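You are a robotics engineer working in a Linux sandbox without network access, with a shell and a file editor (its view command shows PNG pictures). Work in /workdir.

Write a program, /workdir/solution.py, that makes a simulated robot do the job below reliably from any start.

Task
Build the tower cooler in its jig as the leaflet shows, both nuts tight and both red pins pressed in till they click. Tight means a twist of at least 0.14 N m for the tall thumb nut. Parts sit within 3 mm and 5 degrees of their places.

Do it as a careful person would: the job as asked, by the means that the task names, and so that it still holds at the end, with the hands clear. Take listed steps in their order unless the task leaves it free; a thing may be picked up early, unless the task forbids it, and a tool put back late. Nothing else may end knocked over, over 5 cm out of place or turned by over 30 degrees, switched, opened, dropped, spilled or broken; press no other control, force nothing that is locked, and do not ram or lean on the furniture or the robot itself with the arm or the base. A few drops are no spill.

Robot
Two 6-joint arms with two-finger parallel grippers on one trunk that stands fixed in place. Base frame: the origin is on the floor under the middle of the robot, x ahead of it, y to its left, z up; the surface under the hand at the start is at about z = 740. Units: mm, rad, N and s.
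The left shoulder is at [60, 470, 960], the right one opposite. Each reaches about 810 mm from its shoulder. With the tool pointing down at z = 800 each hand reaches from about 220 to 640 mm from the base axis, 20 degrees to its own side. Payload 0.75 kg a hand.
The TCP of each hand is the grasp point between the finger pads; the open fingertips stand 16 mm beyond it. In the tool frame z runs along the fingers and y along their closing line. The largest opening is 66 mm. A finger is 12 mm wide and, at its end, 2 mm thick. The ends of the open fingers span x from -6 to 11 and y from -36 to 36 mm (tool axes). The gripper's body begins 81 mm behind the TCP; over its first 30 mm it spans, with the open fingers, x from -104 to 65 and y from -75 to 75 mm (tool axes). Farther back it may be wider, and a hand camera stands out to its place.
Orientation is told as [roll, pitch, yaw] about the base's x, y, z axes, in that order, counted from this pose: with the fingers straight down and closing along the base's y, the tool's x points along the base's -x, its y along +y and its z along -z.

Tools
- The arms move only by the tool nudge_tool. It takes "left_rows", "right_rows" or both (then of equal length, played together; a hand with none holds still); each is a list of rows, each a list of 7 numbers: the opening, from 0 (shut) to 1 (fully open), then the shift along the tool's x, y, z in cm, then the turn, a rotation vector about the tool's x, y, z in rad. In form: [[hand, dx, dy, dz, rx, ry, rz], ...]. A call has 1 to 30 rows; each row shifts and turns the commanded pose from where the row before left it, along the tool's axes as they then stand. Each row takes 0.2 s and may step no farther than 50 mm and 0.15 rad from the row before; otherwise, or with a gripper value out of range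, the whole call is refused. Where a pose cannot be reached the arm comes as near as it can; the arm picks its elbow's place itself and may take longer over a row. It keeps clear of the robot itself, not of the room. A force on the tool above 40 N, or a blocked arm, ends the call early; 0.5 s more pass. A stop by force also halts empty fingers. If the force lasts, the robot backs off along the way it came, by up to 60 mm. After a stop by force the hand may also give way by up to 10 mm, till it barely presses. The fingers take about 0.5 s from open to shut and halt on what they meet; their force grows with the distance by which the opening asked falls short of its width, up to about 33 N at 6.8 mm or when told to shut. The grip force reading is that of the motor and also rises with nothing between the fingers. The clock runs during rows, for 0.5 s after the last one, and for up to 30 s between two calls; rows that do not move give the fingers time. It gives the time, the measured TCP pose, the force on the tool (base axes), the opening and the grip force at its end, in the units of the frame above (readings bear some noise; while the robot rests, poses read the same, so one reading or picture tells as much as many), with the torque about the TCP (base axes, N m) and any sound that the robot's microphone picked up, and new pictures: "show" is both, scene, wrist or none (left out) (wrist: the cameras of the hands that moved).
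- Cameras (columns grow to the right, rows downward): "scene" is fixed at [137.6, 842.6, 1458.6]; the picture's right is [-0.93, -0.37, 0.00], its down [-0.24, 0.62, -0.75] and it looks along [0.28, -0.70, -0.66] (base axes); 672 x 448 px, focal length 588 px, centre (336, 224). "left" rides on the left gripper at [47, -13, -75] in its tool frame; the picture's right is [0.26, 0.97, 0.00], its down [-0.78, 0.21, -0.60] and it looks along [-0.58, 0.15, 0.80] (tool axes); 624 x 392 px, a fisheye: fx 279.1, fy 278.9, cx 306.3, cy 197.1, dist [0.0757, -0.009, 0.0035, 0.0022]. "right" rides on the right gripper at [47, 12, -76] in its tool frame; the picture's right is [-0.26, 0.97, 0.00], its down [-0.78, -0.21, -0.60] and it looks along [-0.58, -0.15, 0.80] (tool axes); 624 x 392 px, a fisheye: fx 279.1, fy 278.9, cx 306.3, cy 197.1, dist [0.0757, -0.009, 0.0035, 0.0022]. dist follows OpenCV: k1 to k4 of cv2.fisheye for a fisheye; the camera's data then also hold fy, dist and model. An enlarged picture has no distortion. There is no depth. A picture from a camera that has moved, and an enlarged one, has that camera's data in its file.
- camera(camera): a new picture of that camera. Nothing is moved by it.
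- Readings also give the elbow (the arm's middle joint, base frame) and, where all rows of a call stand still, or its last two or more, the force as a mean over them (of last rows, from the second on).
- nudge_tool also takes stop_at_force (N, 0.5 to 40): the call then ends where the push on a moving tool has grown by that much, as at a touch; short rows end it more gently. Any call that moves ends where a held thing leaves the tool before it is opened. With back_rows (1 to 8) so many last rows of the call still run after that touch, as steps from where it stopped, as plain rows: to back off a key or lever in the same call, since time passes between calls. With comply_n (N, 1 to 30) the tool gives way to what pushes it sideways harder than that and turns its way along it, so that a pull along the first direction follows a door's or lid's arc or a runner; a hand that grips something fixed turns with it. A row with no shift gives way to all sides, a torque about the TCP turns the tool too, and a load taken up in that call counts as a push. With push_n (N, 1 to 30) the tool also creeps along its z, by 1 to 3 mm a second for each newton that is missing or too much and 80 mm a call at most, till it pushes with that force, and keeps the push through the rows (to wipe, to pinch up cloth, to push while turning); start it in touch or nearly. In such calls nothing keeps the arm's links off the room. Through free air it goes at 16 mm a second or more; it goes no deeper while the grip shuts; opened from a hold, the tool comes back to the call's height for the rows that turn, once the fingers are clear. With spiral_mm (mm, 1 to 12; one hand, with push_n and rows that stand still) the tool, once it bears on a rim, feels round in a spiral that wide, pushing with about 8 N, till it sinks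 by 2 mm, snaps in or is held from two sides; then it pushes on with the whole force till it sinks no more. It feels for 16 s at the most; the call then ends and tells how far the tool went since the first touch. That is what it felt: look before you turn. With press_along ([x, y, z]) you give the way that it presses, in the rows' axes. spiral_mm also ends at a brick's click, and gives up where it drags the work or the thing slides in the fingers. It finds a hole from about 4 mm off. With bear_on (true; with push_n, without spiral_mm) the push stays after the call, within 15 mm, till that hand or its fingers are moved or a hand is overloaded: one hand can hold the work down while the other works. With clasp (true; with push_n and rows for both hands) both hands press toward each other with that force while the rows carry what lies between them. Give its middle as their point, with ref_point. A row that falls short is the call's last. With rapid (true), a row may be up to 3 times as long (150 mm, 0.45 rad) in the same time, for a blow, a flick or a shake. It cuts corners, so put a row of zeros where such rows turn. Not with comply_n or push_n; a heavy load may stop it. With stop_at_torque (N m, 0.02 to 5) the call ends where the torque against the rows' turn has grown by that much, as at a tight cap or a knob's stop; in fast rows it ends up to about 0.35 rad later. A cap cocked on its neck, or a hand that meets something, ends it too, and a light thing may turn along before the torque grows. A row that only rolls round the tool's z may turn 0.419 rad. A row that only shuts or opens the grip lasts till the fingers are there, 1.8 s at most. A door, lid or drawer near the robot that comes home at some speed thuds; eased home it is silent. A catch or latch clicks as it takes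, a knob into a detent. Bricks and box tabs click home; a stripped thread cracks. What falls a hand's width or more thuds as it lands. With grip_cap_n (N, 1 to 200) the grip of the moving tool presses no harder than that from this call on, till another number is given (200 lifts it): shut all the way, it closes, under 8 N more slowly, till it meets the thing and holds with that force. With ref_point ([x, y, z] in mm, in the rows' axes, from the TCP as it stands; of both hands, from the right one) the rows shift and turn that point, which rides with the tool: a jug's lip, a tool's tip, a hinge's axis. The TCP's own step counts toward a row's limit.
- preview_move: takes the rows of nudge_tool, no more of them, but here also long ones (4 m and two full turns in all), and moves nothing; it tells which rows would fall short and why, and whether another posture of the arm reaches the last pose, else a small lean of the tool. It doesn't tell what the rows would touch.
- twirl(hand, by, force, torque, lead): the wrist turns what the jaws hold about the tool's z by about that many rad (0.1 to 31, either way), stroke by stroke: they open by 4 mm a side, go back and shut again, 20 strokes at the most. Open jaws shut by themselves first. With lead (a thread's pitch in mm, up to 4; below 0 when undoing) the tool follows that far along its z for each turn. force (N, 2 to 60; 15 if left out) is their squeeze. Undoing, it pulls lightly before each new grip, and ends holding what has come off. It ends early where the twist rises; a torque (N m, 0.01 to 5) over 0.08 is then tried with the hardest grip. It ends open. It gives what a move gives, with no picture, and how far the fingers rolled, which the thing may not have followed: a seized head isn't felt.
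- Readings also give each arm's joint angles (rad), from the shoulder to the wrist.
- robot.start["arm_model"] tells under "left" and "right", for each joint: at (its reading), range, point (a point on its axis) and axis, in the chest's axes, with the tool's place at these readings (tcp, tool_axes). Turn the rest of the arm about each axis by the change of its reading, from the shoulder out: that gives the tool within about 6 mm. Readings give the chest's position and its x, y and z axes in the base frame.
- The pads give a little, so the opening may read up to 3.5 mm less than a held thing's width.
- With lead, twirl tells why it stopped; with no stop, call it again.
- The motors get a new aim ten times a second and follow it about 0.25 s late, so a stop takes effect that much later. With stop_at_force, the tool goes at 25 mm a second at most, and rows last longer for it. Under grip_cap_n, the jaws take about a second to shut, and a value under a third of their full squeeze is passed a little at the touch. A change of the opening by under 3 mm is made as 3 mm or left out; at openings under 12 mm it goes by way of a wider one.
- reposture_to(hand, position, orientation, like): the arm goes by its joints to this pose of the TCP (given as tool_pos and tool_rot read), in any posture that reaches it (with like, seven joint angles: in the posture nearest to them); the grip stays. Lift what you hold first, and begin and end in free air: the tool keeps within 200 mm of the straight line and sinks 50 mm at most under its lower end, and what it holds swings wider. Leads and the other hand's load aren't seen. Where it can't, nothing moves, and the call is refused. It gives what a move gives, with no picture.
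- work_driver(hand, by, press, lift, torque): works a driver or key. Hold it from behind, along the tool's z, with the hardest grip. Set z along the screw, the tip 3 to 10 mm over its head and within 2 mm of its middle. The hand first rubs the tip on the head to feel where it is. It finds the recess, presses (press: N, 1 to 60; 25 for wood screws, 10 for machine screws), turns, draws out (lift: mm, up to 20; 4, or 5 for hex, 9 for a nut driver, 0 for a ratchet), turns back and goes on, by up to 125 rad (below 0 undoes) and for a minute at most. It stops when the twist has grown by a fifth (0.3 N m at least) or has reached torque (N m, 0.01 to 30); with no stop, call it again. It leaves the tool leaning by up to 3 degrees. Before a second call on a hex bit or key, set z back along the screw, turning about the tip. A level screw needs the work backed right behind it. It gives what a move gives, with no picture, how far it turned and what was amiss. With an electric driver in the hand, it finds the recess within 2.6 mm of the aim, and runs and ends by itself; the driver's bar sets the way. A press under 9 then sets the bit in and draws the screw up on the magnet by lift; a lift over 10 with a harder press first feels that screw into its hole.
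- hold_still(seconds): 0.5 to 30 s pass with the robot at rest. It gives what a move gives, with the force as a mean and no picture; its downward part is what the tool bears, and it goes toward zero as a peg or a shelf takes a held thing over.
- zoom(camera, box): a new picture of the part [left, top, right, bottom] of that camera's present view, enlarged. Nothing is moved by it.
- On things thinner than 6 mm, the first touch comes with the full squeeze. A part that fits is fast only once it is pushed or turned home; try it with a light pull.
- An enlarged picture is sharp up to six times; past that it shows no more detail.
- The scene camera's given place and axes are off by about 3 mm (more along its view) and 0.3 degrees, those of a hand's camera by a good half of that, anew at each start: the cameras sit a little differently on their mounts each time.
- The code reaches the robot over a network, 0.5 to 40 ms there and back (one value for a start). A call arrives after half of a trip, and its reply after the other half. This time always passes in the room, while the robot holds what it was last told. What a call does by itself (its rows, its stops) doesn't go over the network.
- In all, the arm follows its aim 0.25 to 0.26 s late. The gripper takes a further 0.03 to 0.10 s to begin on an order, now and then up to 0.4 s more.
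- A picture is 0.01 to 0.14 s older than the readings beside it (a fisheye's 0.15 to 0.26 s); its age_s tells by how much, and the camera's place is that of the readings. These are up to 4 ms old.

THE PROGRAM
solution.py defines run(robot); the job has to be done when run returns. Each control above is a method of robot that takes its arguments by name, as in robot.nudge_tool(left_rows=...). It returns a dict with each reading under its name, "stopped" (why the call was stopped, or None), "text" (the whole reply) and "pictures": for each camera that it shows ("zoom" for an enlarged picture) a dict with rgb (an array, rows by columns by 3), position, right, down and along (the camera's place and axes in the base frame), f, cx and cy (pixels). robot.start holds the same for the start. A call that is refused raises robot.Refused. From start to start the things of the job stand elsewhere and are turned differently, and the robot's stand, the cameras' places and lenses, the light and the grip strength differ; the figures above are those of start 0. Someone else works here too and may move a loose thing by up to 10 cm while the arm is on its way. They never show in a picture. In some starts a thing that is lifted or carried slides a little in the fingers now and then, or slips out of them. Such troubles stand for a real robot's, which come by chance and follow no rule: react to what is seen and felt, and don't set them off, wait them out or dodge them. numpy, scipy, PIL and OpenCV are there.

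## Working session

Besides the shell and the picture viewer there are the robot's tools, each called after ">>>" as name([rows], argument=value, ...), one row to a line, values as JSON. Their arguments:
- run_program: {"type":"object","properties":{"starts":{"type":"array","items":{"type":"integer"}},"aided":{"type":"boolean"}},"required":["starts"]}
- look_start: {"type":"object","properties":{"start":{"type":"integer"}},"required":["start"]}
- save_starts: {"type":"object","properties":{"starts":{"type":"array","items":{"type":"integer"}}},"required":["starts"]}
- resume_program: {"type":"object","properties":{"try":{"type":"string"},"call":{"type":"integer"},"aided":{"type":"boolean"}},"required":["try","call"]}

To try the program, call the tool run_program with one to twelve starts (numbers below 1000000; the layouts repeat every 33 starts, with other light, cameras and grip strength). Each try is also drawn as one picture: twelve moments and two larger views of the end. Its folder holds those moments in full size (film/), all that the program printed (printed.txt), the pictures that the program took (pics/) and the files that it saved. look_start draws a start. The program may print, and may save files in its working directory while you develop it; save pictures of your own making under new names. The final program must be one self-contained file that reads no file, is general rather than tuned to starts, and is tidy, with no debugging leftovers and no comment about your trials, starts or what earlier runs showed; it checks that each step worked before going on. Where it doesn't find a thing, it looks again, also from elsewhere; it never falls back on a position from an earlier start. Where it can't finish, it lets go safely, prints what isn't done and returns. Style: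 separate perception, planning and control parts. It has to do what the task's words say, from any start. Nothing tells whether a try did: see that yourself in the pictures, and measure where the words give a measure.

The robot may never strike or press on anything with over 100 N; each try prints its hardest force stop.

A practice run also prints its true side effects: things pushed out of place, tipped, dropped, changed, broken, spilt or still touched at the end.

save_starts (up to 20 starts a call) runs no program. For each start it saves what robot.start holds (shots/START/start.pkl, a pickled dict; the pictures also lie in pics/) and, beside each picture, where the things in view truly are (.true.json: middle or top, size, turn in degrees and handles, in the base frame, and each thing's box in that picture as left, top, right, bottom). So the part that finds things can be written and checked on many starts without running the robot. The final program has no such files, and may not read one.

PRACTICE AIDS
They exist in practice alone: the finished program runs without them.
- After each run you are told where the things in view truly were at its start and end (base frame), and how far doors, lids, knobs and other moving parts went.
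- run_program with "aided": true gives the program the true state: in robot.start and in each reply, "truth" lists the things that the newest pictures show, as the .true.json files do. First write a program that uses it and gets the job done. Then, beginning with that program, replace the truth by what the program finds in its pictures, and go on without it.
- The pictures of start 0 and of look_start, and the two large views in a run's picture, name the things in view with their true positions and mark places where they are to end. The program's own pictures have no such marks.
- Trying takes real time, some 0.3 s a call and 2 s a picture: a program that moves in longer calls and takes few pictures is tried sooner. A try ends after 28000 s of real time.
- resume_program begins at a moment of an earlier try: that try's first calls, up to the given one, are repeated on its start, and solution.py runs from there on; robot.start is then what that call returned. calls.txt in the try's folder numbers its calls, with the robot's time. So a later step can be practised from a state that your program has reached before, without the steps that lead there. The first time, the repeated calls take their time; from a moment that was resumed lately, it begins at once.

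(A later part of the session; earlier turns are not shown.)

View /workdir/runs/034_start140/film.png

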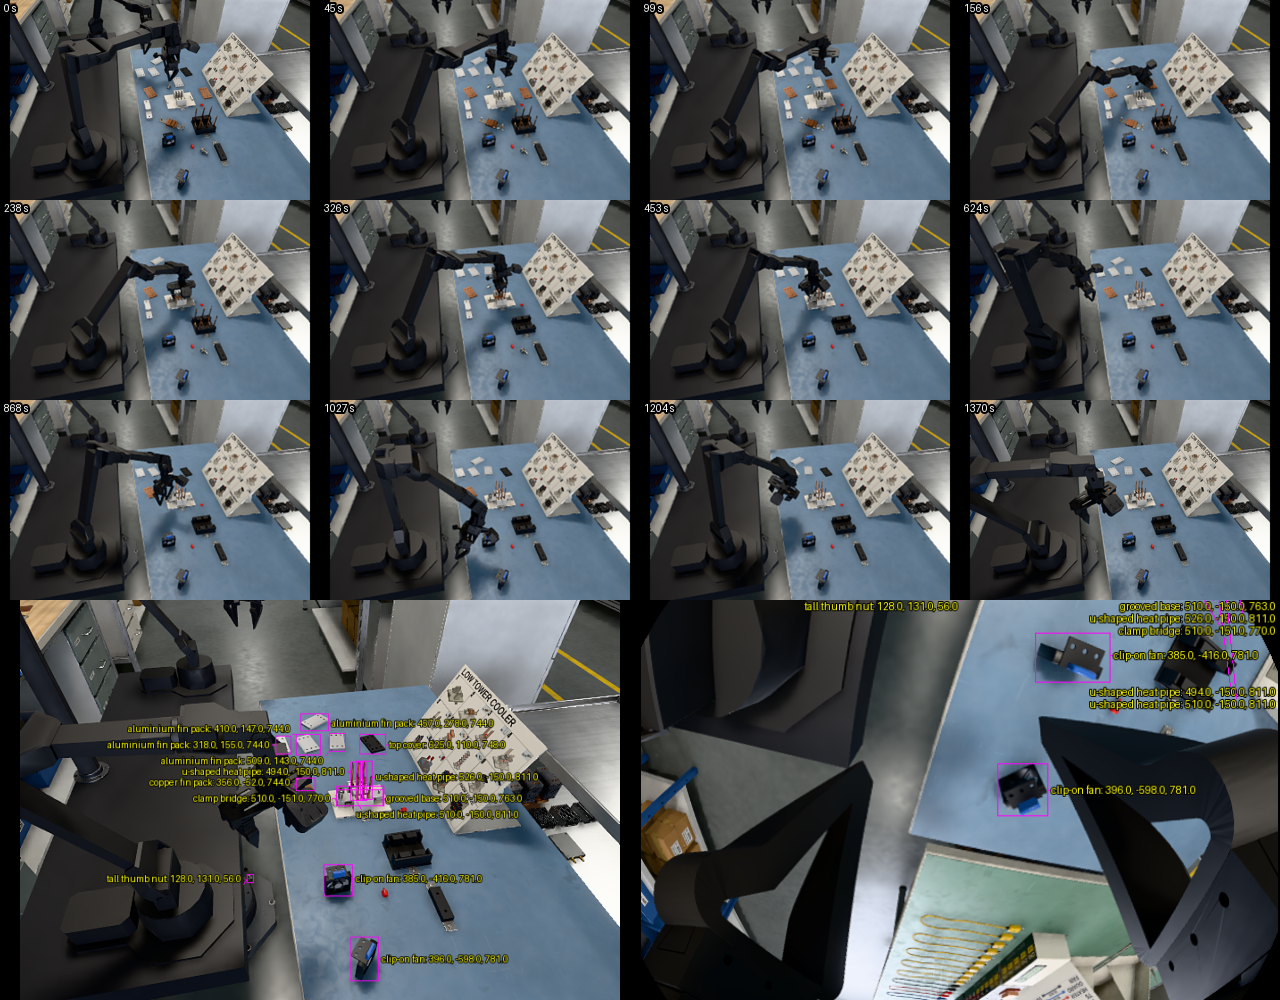

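```bash
cd /workdir; ls; wc -l src/*.py; grep -n "class TableMap" -A110 src/e_x_find.py
```

```text
dev
pics
resume.txt
runs
shots
solution.py
src
src_030
src_031
start0
v
   250 src/a_geometry.py
   266 src/b_parts.py
    76 src/c_kinematics.py
   173 src/d_edges.py
   239 src/e_world.py
   365 src/e_x_find.py
   168 src/e_xx_fallen.py
   104 src/e_y_tower.py
   462 src/f_plan.py
   205 src/g_arm.py
   214 src/h_scout.py
   281 src/i_handle.py
   120 src/j_fasten.py
   187 src/k_job.py
  3110 total
315:class TableMap:
316-    """A chart of where the bare table has been seen, and where something else."""
317-
318-    CELL, CORNER, SIZE = 5.0, np.array([100.0, -900.0]), (190, 360)
319-
320-    def __init__(self):
321-        self.bare, self.seen, self.inland = np.zeros(self.SIZE, bool), np.zeros(self.SIZE, bool), np.zeros(self.SIZE)
322-        grid = np.indices(self.SIZE) * self.CELL + self.CORNER[:, None, None]
323-        self.points = np.dstack([*grid, np.full(self.SIZE, TABLE)])
324-
325-    def add(self, finder):
326-        view = finder.view
327-        seen = carry(inv(view.at), self.points)
328-        uv = view.pixels(seen)
329-        shown = view.inside(uv) & (seen[..., 2] > 50) & (view.at[2, 3] - TABLE > 0.5 * np.linalg.norm(seen, axis=2))
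330-        col, row = uv[shown].round().astype(int).T
331-        self.bare[shown] |= finder.open_table[row, col] > 0
332-        self.seen[shown] |= finder.fingers[row, col] == 0
333-        self.find_rim()
334-
335-    def find_rim(self):
336-        """Work out for each cell how far it lies inside the table's rim."""
337-        top = np.zeros(self.SIZE, np.uint8)
338-        bare = cv2.morphologyEx(self.bare.astype(np.uint8), cv2.MORPH_OPEN, np.ones((7, 7)))
339-        if bare.any():
340-            cv2.fillConvexPoly(top, cv2.convexHull(cv2.findNonZero(bare)), 1)
341-        self.inland = cv2.distanceTransform(top, cv2.DIST_L2, 3) * self.CELL
342-
343-    def cells(self, points):
344-        cells = ((points[..., :2] - self.CORNER) / self.CELL).round().astype(int)
345-        return tuple(np.clip(cells, 0, np.array(self.SIZE) - 1).T)
346-
347-    def carries(self, points):
348-        """Whether the points lie well inside the table's rim."""
349-        return self.inland[self.cells(points)].min() > 14
350-
351-    def leaflet(self):
352-        """The pose of a wide board's foot, with bare table before and beside it, or None."""
353-        chart = (self.bare * 1.0 - (self.seen & ~self.bare)).astype(np.float32)
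354-        x, y = np.indices((61, 121)) * self.CELL - np.array([150.0, 300.0])[:, None, None]
355-        best = 0.0, None
356-        for yaw in rad(np.arange(-30, 31, 1.5)):
357-            behind, beside = x * np.cos(yaw) + y * np.sin(yaw), np.abs(y * np.cos(yaw) - x * np.sin(yaw))
358-            board = (behind > 0) & (behind < 50) & (beside < 211)
359-            mask = (((behind > -30) & (behind < 25) & (beside < 250) & ~board) * 1.0 - board).astype(np.float32)
360-            score = cv2.filter2D(chart, -1, mask, borderType=cv2.BORDER_CONSTANT) / np.abs(mask).sum()
361-            cell = np.unravel_index(score.argmax(), self.SIZE)
362-            if score[cell] > best[0]:
363-                best = score[cell], pose(rot_z(yaw), self.points[cell])
364-        debug('leaflet', best[0])
365-        return best[1] if best[0] > 0.7 else None
```

```bash
cd /workdir; cat src/h_scout.py
```

```text
# =====================================================================================
# Control: looking round the table
# =====================================================================================

class Stuck(Exception):
    """The job cannot be finished."""


class Scout:
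    """Moves the cameras about, to calibrate them on the jig and to find what is missing."""

    def __init__(self, world, arms):
        self.world, self.arms, self.table, self.charted = world, arms, TableMap(), False
        self.riddles, self.first_looks = [], {hand: [] for hand in world.hands}

    def room(self, apart=()):
        """Until the table is charted, all that may stand on it is kept clear of."""
        return Room(self.world, apart, TABLE if self.charted else TABLE + 125)

    def park(self, arm):
        side = arm.chain.side
        if not arm.parked:
            arm.opening = FULL_OPENING if arm.hand.width > 40 else arm.opening
            arm.travel(self.room(), arm.chain.joints(pose(rot_z(-side) @ POINTING_DOWN, (260, -470 * side, 1030))), 0)
            arm.parked = True

    def arm_of(self, hand):
        return self.arms[self.world.hands.index(hand)]

    def call(self, hand):
        """The hand's arm, with the other one out of its way."""
        for arm in self.arms:
            if arm.hand is not hand:
                self.park(arm)
        return self.arm_of(hand)

    def visit(self, hand, point, distance, radius, unlike=(), dislike=steepness):
        """A view of the point from about that far, or None if the hand cannot get one."""
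        q = viewpoint(self.room(), hand, point, distance, unlike, dislike)
        if q is None:
            return None
        arm = self.call(hand)
        arm.opening = FULL_OPENING
        arm.travel(self.room(), q)
        return arm.look(point, radius)

    def find_jig(self, hand):
        """Get the jig into a view of this hand, whose errors are not known yet."""
        world, side, earlier = self.world, -hand.chain.side, self.first_looks[hand]
        for x, y in ((450, 0), (420, 60 * side), (480, 200 * side), (400, -120 * side), (500, 0)):
            point = world.all(JIG)[0].middle() if world.all(JIG) else np.array([x, y, TABLE])
            view = self.visit(hand, point, 340 if world.all(JIG) else 430, 170 if world.all(JIG) else 270, earlier)
            if view:
                earlier.append(hand.where())
                finder = Finder(world, view)
                if world.all(JIG) and finder.rejoin(world.all(JIG)[0]):
                    return earlier[-1:]
                if not world.all(JIG):
                    add_missing(world, [finder], [JIG])
                    if world.all(JIG):
                        return earlier[-1:]
        raise Mishap("the jig was not found")

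    def calibrate(self, hand):
        """Look at the jig from several sides, which shows the errors of the joints and of the camera's mount."""
        earlier, good = self.find_jig(hand), 0
        jig = self.world.all(JIG)[0]
        for _ in range(7):
            view = self.visit(hand, jig.middle(), 280, 120, earlier)
            if view and good < 3:
                earlier.append(hand.where())
                good += self.world.observe(view, jig, 0.55).score >= 0.55 or Finder(self.world, view).rejoin(jig)
                debug_view(self.world, view, "calibrate")
            if good == 3:
                return
        self.world.distrust(hand)
        if len(self.world.things) == 1 and hand is self.world.hands[0]:
            self.world.forget(jig)
        raise Mishap(f"the {hand.name} camera could not be calibrated")

    def stations(self, hand):
        """Points on the table from which a hand's half of it is seen."""
        middle, side = self.world.all(JIG)[0].T[:3, 3], -hand.chain.side
        return [middle + (x, side * y, 0) for x, y in ((-110, 130), (130, 130), (130, 400), (-110, 400))]

    def survey(self):
        world, finders = self.world, []
        for arm in self.arms:
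            arm.reposture(arm.hand.reading)
        for hand in world.hands:
            self.calibrate(hand)
            views = [self.visit(hand, point, 390, 240) for point in self.stations(hand)]
            finders += [Finder(world, view) for view in views if view]
        self.chart(finders)
        for finder in finders: debug_view(world, finder.view, "survey")
        for kind in (LEAFLET, RACK, BLOCK, *PARTS):
            if not self.seek(kind, kind.count, thorough=kind not in (LEAFLET, BLOCK)) and kind is RACK:
                raise Stuck("the pipe rack was not found")
        self.charted = True

    def chart(self, finders):
        """Enter in the world what these views show. Once work has begun, that holds only for parts
        that cannot lean on others; the rest is left to a closer look."""
        world = self.world
        for finder in finders:
            world.aim_view(finder.view)
            self.table.add(finder)
        foot = None if world.all(LEAFLET) else self.table.leaflet()
        if foot is not None:
            world.put(Thing(LEAFLET, foot), foot, on_table(foot, 4, 1))
        add_missing(world, finders, [RACK])
        add_pipes_in_rack(world, finders)
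        add_missing(world, finders, [BLOCK] if self.charted else [BLOCK, BASE, BRIDGE, *PLATES, FAN])
        add_missing(world, finders, [NUT, PIN], self.charted)
        sort_plates(world, finders)
        kinds = world.missing(PARTS if self.charted else FIXTURES + PARTS)
        self.riddles = [(point, area) for finder in finders for kind in kinds
                        for point, area in finder.riddles(kind) if self.is_open(point)]

    def is_open(self, point):
        """Whether a part could lie at the point: on the table, and not under or behind the leaflet."""
        places = [carry(inv(leaflet.T), point) for leaflet in self.world.all(LEAFLET)]
        return self.table.carries(point) and not any(x > 20 and abs(y) < 215 + 0.3 * x for x, y, _ in places)

    def check(self, view):
        """Measure anew the loose things that the view shows, and drop those that are gone."""
        world, finder = self.world, Finder(self.world, view)
        for thing in [thing for thing in world.things if thing.parent is None and thing.kind is not LEAFLET]:
            if finder.bareness(thing.shape, thing.T, thing) is not None:
                loose = thing.kind not in (JIG, RACK)
                world.loosen(thing, loose * on_table(thing.T, 2, 2, 0))
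                fit = world.observe(view, thing, 0.45)
                if loose and fit.score < 0.45 and (finder.bareness(thing.shape, thing.T, thing) or 0) > 0.45:
                    debug("gone", thing.kind, thing.T[:3, 3])
                    world.forget(thing)
        return finder

    def nearest_hand(self, point):
        return min(self.world.hands, key=lambda hand: norm(hand.chain.shoulder - point))

    def examine(self, spot):
        """Look at a spot closely from two sides, and enter the missing parts that lie there, whichever way."""
        world, hand, earlier, finders = self.world, self.nearest_hand(spot), [], []
        size, height = max(kind.shape.radius for kind in world.missing()), Room(world).highest(spot, 50) - TABLE
        spot = np.r_[spot[:2], TABLE + 8 + height / 2]
        for _ in range(2):
            view = self.visit(hand, spot, 175 + 1.4 * size + height / 2, 40 + 1.5 * size + height / 4, earlier, slant)
            if view:
                earlier.append(hand.where())
                finders.append(self.check(view))
        for _ in range(3):
            if not finders or not world.missing():
                break
            clues = [Clues(world, finder.view) for finder in finders]
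            kinds = {kind.shape.radius: kind for kind in world.missing()}.values()
            found = [(*find_fallen(world, clues, kind, spot, 25 + 0.6 * kind.shape.radius), kind) for kind in kinds]
            debug("examined", spot, [(kind, round(merit, 2), carry(W, kind.shape.middle), W[2, :3]) for merit, W, _, kind in found])
            merit, W, doubt, kind = max(found, key=lambda entry: entry[0])
            if merit < 0.5 or not self.is_open(carry(W, kind.shape.middle)):
                break
            self.enter(world.put(Thing(kind, W), W, doubt), finders)
        for finder in finders: debug_view(world, finder.view, "examine")

    def enter(self, thing, finders):
        """Measure a part that has just been found, and drop the loose parts next to it that it has knocked aside."""
        world = self.world
        for finder in finders:
            world.observe(finder.view, thing, 0.3)
        for other in neighbours(world, thing, 15):
            fits = [world.match(finder.view, other) for finder in finders]
            if max((fit.score for fit in fits if fit.samples > 60), default=1) < 0.42:
                debug("knocked aside", other.kind, other.middle(), [round(fit.score, 2) for fit in fits])
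                world.forget(other)
        sort_plates(world, finders)

    def seek(self, kind, count, near=None, thorough=True):
        """Look till that many of the kind are known, near a point first, then everywhere; gives whether they are."""
        world, earlier, examined = self.world, {}, []

        def fresh(spots, taken, apart):
            for spot in spots:
                if len(world.all(kind)) < count and all(norm((spot - other)[:2]) > apart for other in taken):
                    taken.append(spot)
                    yield spot

        everywhere = [(point, 380, 235) for hand in world.hands for point in self.stations(hand)]
        likely = [(point, 300, 150) for point in fresh([point for point, _ in self.riddles], [], 90)]
        looks = likely[:6] if near is None else [(near, 300, 185)] * 2
        for point, distance, radius in looks + (everywhere * 2 if thorough else everywhere[1::4]):
            if len(world.all(kind)) >= count:
                break
            hand, before = self.nearest_hand(point), earlier.setdefault(tuple(point), [])
            view = self.visit(hand, point, distance, radius, before or [hand.where()])
            if view:
                before.append(hand.where())
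                self.chart([self.check(view)])
                debug_view(world, view, "scan")
            if view and self.charted:
                riddles = sorted(self.riddles, key=lambda riddle: norm(riddle[0] - point) - 3 * riddle[1] ** 0.5)
                spots = [spot for spot, _ in riddles[:4]]
                if len(before) == 2:
                    hides = [thing.middle() for thing in world.all(JIG) + world.all(RACK)]
                    spots += [point] + [spot for spot in hides if norm(spot - point) < 200]
                for spot in fresh(spots, examined, 25):
                    self.examine(spot)
        return len(world.all(kind)) >= count

    def find_again(self, thing):
        """Drop what is known of the thing, and look for it from its last place on."""
        if thing in self.world.things:
            self.world.forget(thing)
        self.seek(thing.kind, len(self.world.all(thing.kind)) + 1, thing.middle() * (1, 1, 0) + TABLE * UP)
```

```bash
cd /workdir; sed -n 1,314p src/e_x_find.py
```

```text
# =====================================================================================
# Perception: finding things whose place is not known
# =====================================================================================

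class Colours:
    """Sorts a view's pixels by comparing them with the blue of the bare table."""

    def __init__(self, view):
        r, g, b = np.moveaxis(np.log(cv2.GaussianBlur(view.rgb.astype(np.float32), (0, 0), 1.1) + 10), 2, 0)
        blue, green = b - r, g - r
        bluish = (green > 0.25 * blue) & (green < 0.9 * blue + 0.03)
        likely = bluish & (blue > 0.17) & (b > np.log(70))
        hue, light = (np.median(blue[likely]), np.median(b[likely])) if likely.mean() > 0.02 else (0.45, np.log(160))
        self.light = np.maximum(r, b) - light
        self.warmth = -blue
        self.red = (green < -0.45) & (b - g > 0.4 * green)
        self.tab = (blue > hue + 0.4) & (b - g > 0.36) & (self.light > -0.9)
        self.bare = bluish & (blue > 0.36 * hue) & (self.light > -1.25) & ~self.tab
        self.dark = (self.light < -0.3) & ~self.bare
        self.glare = r > np.log(255)
        self.white = 0.03 + 0.35 * (0.5 - hue)
        self.copper, self.black = (self.warmth > self.white + 0.4) & ~self.red, self.dark & (self.light < -0.8)

    def suit(self, kind, at):
        """Whether the pixels have the colours of this kind of thing."""
        red, dark, warm = self.red[at].mean(), self.dark[at].mean(), (self.warmth[at] > self.white + 0.25).mean()
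        if kind is PIN:
            return red > 0.35
        if kind is FAN:
            return dark > 0.2 and self.tab[at].mean() > 0.015
        if kind in (RACK, BLOCK):
            return dark > 0.35 and warm < (0.7 if kind is RACK else 0.4)
        if kind in PLATES:
            return True
        if kind in (BASE, PIPE):
            return warm > 0.1 or self.glare[at].mean() > 0.3
        return red < 0.2 and warm < 0.2 and dark < 0.6


def silhouette(view, shape, T, grow=0, mask=None):
    """The pixels that the shape covers; T is its pose in the camera's axes."""
    mask = np.zeros(view.rgb.shape[:2], np.uint8) if mask is None else mask
    for corners in shape.hulls:
        seen = carry(T, corners)
        if seen[:, 2].max() > 5:
            outline = cv2.convexHull(np.clip(view.pixels(seen), -2e4, 2e4).round().astype(np.int32))
            cv2.fillConvexPoly(mask, outline, 1)
            if grow:
                cv2.polylines(mask, [outline], True, 1, 2 * grow)
    return mask


def swell(mask, pixels):
    return cv2.dilate(mask, cv2.getStructuringElement(cv2.MORPH_ELLIPSE, (2 * pixels + 1,) * 2))


class Finder:
    """Explains what is not bare table in a view by the shapes of the things that are missing."""

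    def __init__(self, world, view):
        self.world, self.view, self.colours = world, view, Colours(view)
        self.fingers = np.zeros(view.rgb.shape[:2], np.uint8)
        for shape, T, _ in view.screens:
            silhouette(view, shape, T, 8, self.fingers)
        bare = cv2.morphologyEx(self.colours.bare.astype(np.uint8) & ~self.fingers, cv2.MORPH_OPEN, np.ones((9, 9)))
        _, labels, stats, _ = cv2.connectedComponentsWithStats(bare)
        self.open_table = bare & (stats[labels, cv2.CC_STAT_AREA] > 4000)
        self.table, self.tried = np.zeros_like(bare), []
        if self.open_table.any():
            cv2.fillConvexPoly(self.table, cv2.convexHull(cv2.findNonZero(self.open_table)), 1)

    def explained(self, apart=None, kinds=FIXTURES + PARTS):
        mask = self.fingers.copy()
        for thing in self.world.things:
            in_sight = thing.parent is self.view.hand or not isinstance(thing.parent, Hand)
            if thing is not apart and thing.kind in kinds and in_sight:
                silhouette(self.view, thing.shape, self.world.expect(self.view, thing)[0], 4, mask)
        return mask

    def unexplained(self, kind=None):
        """The pixels that show neither the table nor a known thing, or the kind's colour where it should not be."""
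        colours = self.colours
        found = ~colours.bare & (self.explained() == 0)
        for tint, kinds in ((colours.red, (PIN,)), (colours.copper, (BASE, PIPE, COPPER_PACK)),
                            (colours.black, (FAN, COVER, RACK, BLOCK))):
            if kind in kinds:
                found |= tint & (self.explained(kinds=(*kinds, LEAFLET)) == 0)
        return found & (self.table > 0)

    def blobs(self, mask):
        """Each patch of the mask: its pixels and its area in square mm."""
        view, rest = self.view, cv2.morphologyEx(mask.astype(np.uint8), cv2.MORPH_OPEN, np.ones((4, 4)))
        count, labels = cv2.connectedComponents(swell(rest, 3))
        found = []
        for label in range(1, count):
            uv = np.argwhere((labels == label) & (rest > 0))[:, ::-1]
            ray = np.r_[(uv.mean(0) - view.centre) / view.f, 1]
            away = norm(view.on_level(uv.mean(0), TABLE + 10) - view.at[:3, 3])
            area = len(uv) * (away / view.f) ** 2 / norm(ray) ** 3
            if area > 60 and away < 800:
                found.append((uv, area))
        return sorted(found, key=lambda blob: -blob[1])

    def riddles(self, kind):
        """Where on the table something shows that may be of this kind, and how large it is."""
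        return [(self.view.on_level(uv.mean(0), TABLE + 8), area) for uv, area in self.blobs(self.unexplained(kind))
                if (self.colours.suit(kind, tuple(uv.T[::-1])) if kind is PIN else area > 150)]

    def judge(self, kind, T, fit, known):
        """How well a fit does by its edges, by what it covers and by what lies around it."""
        view, colours = self.view, self.colours
        inside = silhouette(view, kind.shape, T)
        shown = (inside > 0) & (known == 0)
        in_view = view.inside(view.pixels(carry(T, kind.shape.cloud))).mean()
        if shown.sum() < max(0.5 * inside.sum(), 30) or in_view < 0.8:
            return 0.0
        around = (swell(inside, 8) > swell(inside, 3)) & (known == 0) & (self.table > 0)
        filled = 1 - colours.bare[shown].mean()
        alone = colours.bare[around].mean() if around.any() else 0.0
        if not colours.suit(kind, shown):
            return 0.0
        return fit.score * min(1.0, filled / 0.7) ** 2 * min(1.0, 0.6 + 0.5 * alone)

    def slid(self, shape, rest, spot, yaw, reach):
        """Slide the shape, turned by yaw, over the table; `reach` counts in the shape's radii."""
        view = self.view
        size = shape.radius * view.f / max(carry(inv(view.at), spot)[2], 50)
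        W = pose(rot_z(yaw), spot - rot_z(yaw) @ carry(rest, shape.middle)) @ rest
        _, at, normals = edge_samples(view, shape, inv(view.at) @ W, count=90)
        if len(at) < 12:
            return -1.0, spot, yaw, W
        scale = 2 if size < 45 else 4 if size < 120 else 8
        slide, score = slide_match(view, at, normals, np.clip(reach * size, 6, 140), scale)
        moved = view.on_level(view.project(spot) + slide, spot[2])
        return score, moved, yaw, shift(*(moved - spot)) @ W

    def guesses(self, kind, rest, uv):
        """The most promising poses of the kind on the patch."""
        shape, upright = kind.shape, abs(rest[2, 2]) > 0.99
        turns = 1 if kind.round and upright else 24 // len(kind.twins) if upright else 24
        points = self.view.on_level(uv[::7], TABLE + carry(rest, shape.middle)[2])
        spot = (np.percentile(points, 10, axis=0) + np.percentile(points, 90, axis=0)) / 2
        reach = max(0.45, 0.5 * np.ptp(points, axis=0).max() / shape.radius - 0.5)
        coarse = [self.slid(shape, rest, spot, rad(15) * k, reach) for k in range(turns)]
        fine = [max((self.slid(shape, rest, at, yaw + rad(more), 0.15) for more in (-5, 0, 5)), key=lambda g: g[0])
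                for _, at, yaw, _ in sorted(coarse, key=lambda g: -g[0])[:4]]
        fine.sort(key=lambda g: -g[0])
        return [W for score, _, _, W in fine[:3] if score > max(0.75 * fine[0][0], 0)]

    def best_on(self, uv, area, kinds, known, fallen):
        """The best explanation of a patch: its merit, the kind, its guessed pose and the fit."""
        view, best = self.view, (0.0, None, None, None)
        patch = np.zeros(known.shape, bool)
        patch[uv[:, 1], uv[:, 0]] = True
        for kind in kinds:
            if not 0.12 < area / kind.shape.radius ** 2 < 8:
                continue
            for rest in kind.rests if fallen else kind.rests[:1]:
                for W in self.guesses(kind, rest, uv):
                    T = inv(view.at) @ W
                    doubt = self.world.camera_doubt(view, T) + on_table(W, 4, 8)
                    others = self.world.in_front(view, kind.shape, T)
                    fit, reach = Fit(T), max(6, 0.15 * kind.shape.radius * view.f / T[2, 3])
                    for _ in range(3 if kind is JIG else 1):
                        fit = fit_edges(view, kind.shape, fit.T, doubt, others, reach)
                    merit = self.judge(kind, fit.T, fit, known)
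                    covered = silhouette(view, kind.shape, fit.T, 3)[patch].mean()
                    merit *= min(1.0, 0.45 + 0.7 * covered)
                    if merit > best[0]:
                        best = merit, kind, W, fit
        return best

    def search(self, wanted, fallen=False):
        """Go through the patches not yet tried, the largest first, and yield the best match of each."""
        while wanted():
            self.world.aim_view(self.view)
            known = self.explained()
            fresh = [(uv, area) for uv, area in self.blobs(self.unexplained()) if not any(
                norm(uv.mean(0) - at) < 6 and 0.8 < area / size < 1.25 and set(wanted()) <= kinds
                for at, size, kinds in self.tried)]
            if not fresh:
                return
            uv, area = fresh[0]
            self.tried.append((uv.mean(0), area, set(wanted())))
            merit, kind, W, fit = self.best_on(uv, area, wanted(), known, fallen)
            if kind and merit > 0.15: debug('blob', uv.mean(0).round(), round(area), kind, round(merit, 2), round(fit.score, 2), W[:2, 3].round())
            if merit > (0.55 if kind is JIG else 0.5 if kind in PLATES else 0.33):
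                yield merit, kind, W, fit

    def shown(self, shape, W, apart=None):
        """The pixels that the shape would cover and nothing else explains; None if too little of it would show."""
        self.world.aim_view(self.view)
        T = inv(self.view.at) @ W
        seen = carry(T, shape.cloud[::5])
        if seen[:, 2].min() < 30 or self.view.inside(self.view.pixels(seen)).mean() < 0.7:
            return None
        inside = silhouette(self.view, shape, T) > 0
        shown = inside & (self.explained(apart) == 0)
        return shown if shown.sum() > max(0.5 * inside.sum(), 30) else None

    def bareness(self, shape, W, apart=None):
        """How much of what the shape would cover shows bare table; None if too little of it would show."""
        shown = self.shown(shape, W, apart)
        return None if shown is None else self.colours.bare[shown].mean()

    def note_tint(self, thing):
        shown, colours = self.shown(thing.shape, thing.T, thing), self.colours
        if shown is not None:
            warmth = np.percentile(colours.warmth[shown], 70) - colours.white
            thing.tints.append((np.median(colours.light[shown]), warmth))

    def afresh(self, thing, fallen=False):
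        """The first match of the thing's kind as if the thing were not known: its pose on the table and the fit."""
        self.world.things.remove(thing)
        match = next(self.search(lambda: [thing.kind], fallen), None)
        self.world.things.append(thing)
        return match[2:] if match else (None, None)

    def rejoin(self, thing):
        """Find a known thing that a badly known camera shows far from where it is expected."""
        world, view, fit = self.world, self.view, self.afresh(thing)[1]
        if fit:
            expected = world.expect(view, thing)[0]
            start = min((fit.T @ twin for twin in thing.kind.twins), key=lambda T: norm(gap(expected, T)[3:]))
            world.accept(view, thing, world.match(view, thing, start=start, most=6))
        return fit is not None

    def reconsider(self, thing, known):
        """From afar, small parts look much the same either way round. If this view shows
        the thing lying otherwise than in the known fit, enter that; gives whether it does."""
        W, fit = self.afresh(thing, True)
        debug("second opinion", round(known.score, 2), fit and (round(fit.score, 2), np.degrees(np.arccos(min(fit.T[:3, 2] @ known.T[:3, 2], 1))).round(), round(norm(fit.T[:3, 3] - known.T[:3, 3]))))
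        if fit is None or fit.score < known.score + 0.03 or fit.T[:3, 2] @ known.T[:3, 2] > np.cos(rad(25)):
            return False
        self.world.accept(self.view, self.world.put(thing, W, on_table(W, 50, 30)), fit)
        return True


PIPE_IN_SLOT = spread((0.7, 0.4, 0.2), (0.4, 1.2, 1.0))


def add_missing(world, finders, kinds, fallen=False):
    """Add the missing things of these kinds: clear matches at once, then the best of the doubtful ones.

    Every plate is first taken for an aluminium pack."""
    def wanted():
        groups = [PLATES if kind in PLATES else (kind,) for kind in kinds if kind not in (COPPER_PACK, COVER)]
        return [group[len(group) // 2] for group in groups
                if sum(kind.count - len(world.all(kind)) for kind in group) > 0]

    def add(finder, kind, W, fit):
        thing = world.put(Thing(kind, W), W, on_table(W, 50, 30))
        world.accept(finder.view, thing, fit)
        if kind is RACK:
            for x in RACK_PLACES:
                world.put(Thing(PIPE, pose()), shift(x, 0, 4), PIPE_IN_SLOT, thing)
        for other in finders:
            if other is not finder and other.bareness(kind.shape, thing.T, thing) is not None:
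                world.observe(other.view, thing, 0.5)

    def stands(finder, kind, W):
        if kind not in wanted() or finder.bareness(kind.shape, W) is None:
            return False
        return all((other.bareness(kind.shape, W) or 0) < 0.8 for other in finders)

    doubtful = []
    while True:
        for finder in finders:
            for merit, *match in finder.search(wanted, fallen):
                if merit > 0.6:
                    add(finder, *match)
                else:
                    doubtful.append((merit, finder, *match))
        doubtful.sort(key=lambda entry: entry[0])
        while doubtful and not stands(*doubtful[-1][1:4]):
            doubtful.pop()
        if not doubtful:
            return
        add(*doubtful.pop()[1:])


def sort_plates(world, finders):
    """Tell the loose plates apart by their colours in all views so far: in a single one they may glare or be shaded.

    It takes a clear look to count more plates of a kind than there should be."""
    looks = {COPPER_PACK: (-0.1, 0.4), ALUMINIUM_PACK: (0, -0.05), COVER: (-1, 0)}
    loose = [thing for thing in world.things if thing.kind in PLATES and thing.parent is None]
    kinds = [kind for kind in PLATES for _ in range(kind.count - sum(thing not in loose for thing in world.all(kind)))]
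    costs = np.tile([0.0] * len(kinds) + [0.7] * 3 * len(loose), (len(loose), 1))
    kinds += PLATES * len(loose)
    for thing, row in zip(loose, costs):
        for finder in finders:
            finder.note_tint(thing)
        light, warmth = np.transpose(thing.tints or [looks[thing.kind]])
        look = np.array([np.clip(light, -1, 0).mean(), min(np.percentile(warmth, 75), 0.4)])
        row += [norm((look - looks[kind]) * (1, 2.5)) ** 2 for kind in kinds]
    for thing, index in zip(loose, linear_sum_assignment(costs)[1]):
        if thing.kind is not kinds[index]: debug("plate", thing.T[:2, 3].round(), thing.kind, "->", kinds[index], np.round(np.array(thing.tints, float), 1).tolist())
        thing.kind = kinds[index]


def add_pipes_in_rack(world, finders):
    """Add the missing pipes that a view shows in the rack's free slots."""
    for rack, x, finder in itertools.product(world.all(RACK), RACK_PLACES, finders):
        taken = [pipe.where()[:3, 3] for pipe in world.all(PIPE)]
        if len(taken) < PIPE.count and all(norm(place - carry(rack.T, (x, 0, 4))) > 15 for place in taken):
            pipe = world.put(Thing(PIPE, pose()), shift(x, 0, 4), PIPE_IN_SLOT, rack)
            fit = world.observe(finder.view, pipe, 0.5)
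            if fit.score < 0.5 or fit.samples < 100:
                world.forget(pipe)
```

```bash
cd /workdir; cat dev/t18.py; cat dev/ovm.py; ls runs | tail -40; ls runs/034_start140 runs/034_start140/raw | head -80; ls src/../dev
```

```text
"""t18.py run:start:ck ... : dry run of make_way and of all fetches, with ideal moves"""
import sys
exec(open('/workdir/dev/lib.py').read())
class H:
    def __init__(s,job): s.job=job; s.w=job.world; s.log=[]
    def pick(s,arm,thing,grip): s.p=thing.middle()
    def lay_down(s,arm,thing,poses):
        W=poses[0]; rack=s.w.all(RACK)[0]; s.log.append('r')
        s.w.put(thing,*((inv(rack.T)@W,PIPE_IN_SLOT,rack) if thing.kind is PIPE and W[2,2]>.9 else (W,on_table(W,1,1))))
    def drag(s,thing,hand,T,pull):
        s.log.append('g(%s %d,%d by %d,%d)'%(thing.kind.name[:3],*thing.middle()[:2],*pull[:2])); W=shift(*pull*.9)@thing.T; s.w.put(thing,W,on_table(W,1,1))
def dry(job,first=True):
    w=job.world; job.handler=h=H(job); job.scout.call=lambda hand:None; job.scout.seek=lambda *a:True
    for hand in w.hands: hand.shunned=[]
    t0=time.process_time()
    try:
        if first: job.make_way(); h.log.append('|')
        for seat in job.to_do:
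            _,thing=job.fetch(seat); h.log.append('.'); job.tower.enter(seat,thing,seat.T); job.tower.settle(seat)
    except (Stuck,Mishap) as e: h.log.append('STUCK '+str(e)+str([t.middle().round() for t in job.loose(seat.kind)]))
    return ''.join(h.log)+' %.0fs'%(time.process_time()-t0)
if __name__=='__main__':
  for a in sys.argv[1:]:
    r,s,ck=a.split(':'); job=load_ck(f'/workdir/runs/{r}_start{s}/ck_{int(ck):02d}.pkl')
    print(a,dry(job,ck=='0'),flush=True)
"""ovm.py run start call call ... [-s size] : montage of overlay pictures -> v/m.png"""
import sys,glob,cv2,numpy as np
a=sys.argv[1:]; size=480
if '-s' in a: i=a.index('-s'); size=int(a[i+1]); del a[i:i+2]
fs=[]; run,start=a[0],a[1]
for c in a[2:]:
    if c.startswith('s') and c[1:].isdigit(): start=c[1:]; continue
    fs+=sorted(glob.glob(f'/workdir/runs/{run}_start{start}/ov/'+('%04d_*'%int(c) if c.isdigit() else '*'+c+'*')))
ims=[cv2.imread(f) for f in fs]; ims=[cv2.resize(i,(size,int(size*i.shape[0]/i.shape[1])),interpolation=cv2.INTER_AREA if size<i.shape[1] else cv2.INTER_CUBIC) for i in ims]
H=max(i.shape[0] for i in ims); ims=[np.pad(i,((0,H-i.shape[0]),(0,0),(0,0))) for i in ims]
n=max(1,min(len(ims),1900//size if len(ims)!=4 else (4 if size<=475 else 2)))
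while len(ims)%n: ims.append(ims[0]*0)
cv2.imwrite('/workdir/v/m.png',np.vstack([np.hstack(ims[i:i+n]) for i in range(0,len(ims),n)])); print([f.split('/')[-1] for f in fs])
030_start12
030_start13
030_start14
030_start15
030_start17
030_start19
030_start7
030_start8
031_start35
031_start36
031_start37
031_start38
031_start39
031_start41
031_start42
031_start43
031_start44
031_start49
031_start51
031_start8
032_start107
032_start41
032_start74
032_start8
033_start107
033_start41
033_start74
033_start8
034_start140
034_start173
034_start67
034_start68
034_start69
034_start70
034_start71
034_start73
034_start75
034_start81
034_start82
034_start83
runs/034_start140:
arm.pkl
calls.txt
ck_00.pkl
ck_01.pkl
ck_02.pkl
ck_03.pkl
ck_04.pkl
ck_05.pkl
ck_06.pkl
film
film.png
log.txt
ov
pics
printed.txt
raw
solution.py

runs/034_start140/raw:
0007_calibrate1.pkl
0010_calibrate2.pkl
0012_calibrate3.pkl
0026_calibrate4.pkl
0028_calibrate5.pkl
0030_calibrate6.pkl
0038_survey0.pkl
0038_survey1.pkl
0038_survey2.pkl
0038_survey3.pkl
0038_survey4.pkl
0038_survey7.pkl
0038_survey8.pkl
0038_survey9.pkl
0040_pick5.pkl
0052_scan6.pkl
0056_examine7.pkl
0056_examine8.pkl
0059_pick9.pkl
0077_pick0.pkl
0088_scan1.pkl
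0092_examine2.pkl
0092_examine3.pkl
0094_pick4.pkl
0111_pick5.pkl
0121_over6.pkl
0125_over7.pkl
0139_seated8.pkl
0142_pick9.pkl
0151_over0.pkl
0155_over1.pkl
0169_seated2.pkl
0172_pick3.pkl
0182_over4.pkl
0186_over5.pkl
0199_seated6.pkl
0202_pick7.pkl
0211_over8.pkl
0215_over9.pkl
0228_seated0.pkl
0230_seated1.pkl
0232_seated2.pkl
0233_seated3.pkl
0234_seated4.pkl
0236_pick5.pkl
0245_over6.pkl
0249_over7.pkl
0259_seated8.pkl
0266_seated9.pkl
0268_seated0.pkl
0270_pick1.pkl
0279_over2.pkl
0283_over3.pkl
0293_over4.pkl
0296_seated5.pkl
0298_pick6.pkl
0374_seated7.pkl
0377_pick8.pkl
0393_pick9.pkl
0406_scan0.pkl
build.py
d1.py
d2.py
d2m.py
d3.py
ed.py
final.py
fit_al.pkl
fit_base.pkl
fit_block.pkl
fit_bridge.pkl
fit_cover.pkl
fit_cu.pkl
fit_fan.pkl
fit_jig.pkl
fit_nut.pkl
fit_rack.pkl
fitpin.py
ins.py
ins2.py
k1.py
k2.py
k3.py
k4.py
k5.py
kin0.py
kinfit.py
lg
lib.py
m2.py
meas.py
mont.py
names.py
old_i_job.txt
ortho.py
ovm.py
p1.py
p2.py
p3.py
p4.py
p5.py
r8.py
shapefit.py
shapes0.py
slips.py
stitch.py
t1.py
t10.py
t11.py
t12.py
t13.py
t14.py
t15.py
t16.py
t17.py
t18.py
t19.py
t2.py
t20.py
t3.py
t4.py
t5.py
t6.py
t7.py
t8.py
t9.py
vw.py
wp.py
wr
x_body.py
x_dbg.py
x_drop.py
x_drop1.py
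x_fric.py
x_id.py
x_nut.py
x_nut2.py
x_par.py
x_pin.py
x_run1.py
x_run2.py
x_run3.py
x_survey.py
x_tq.py
```

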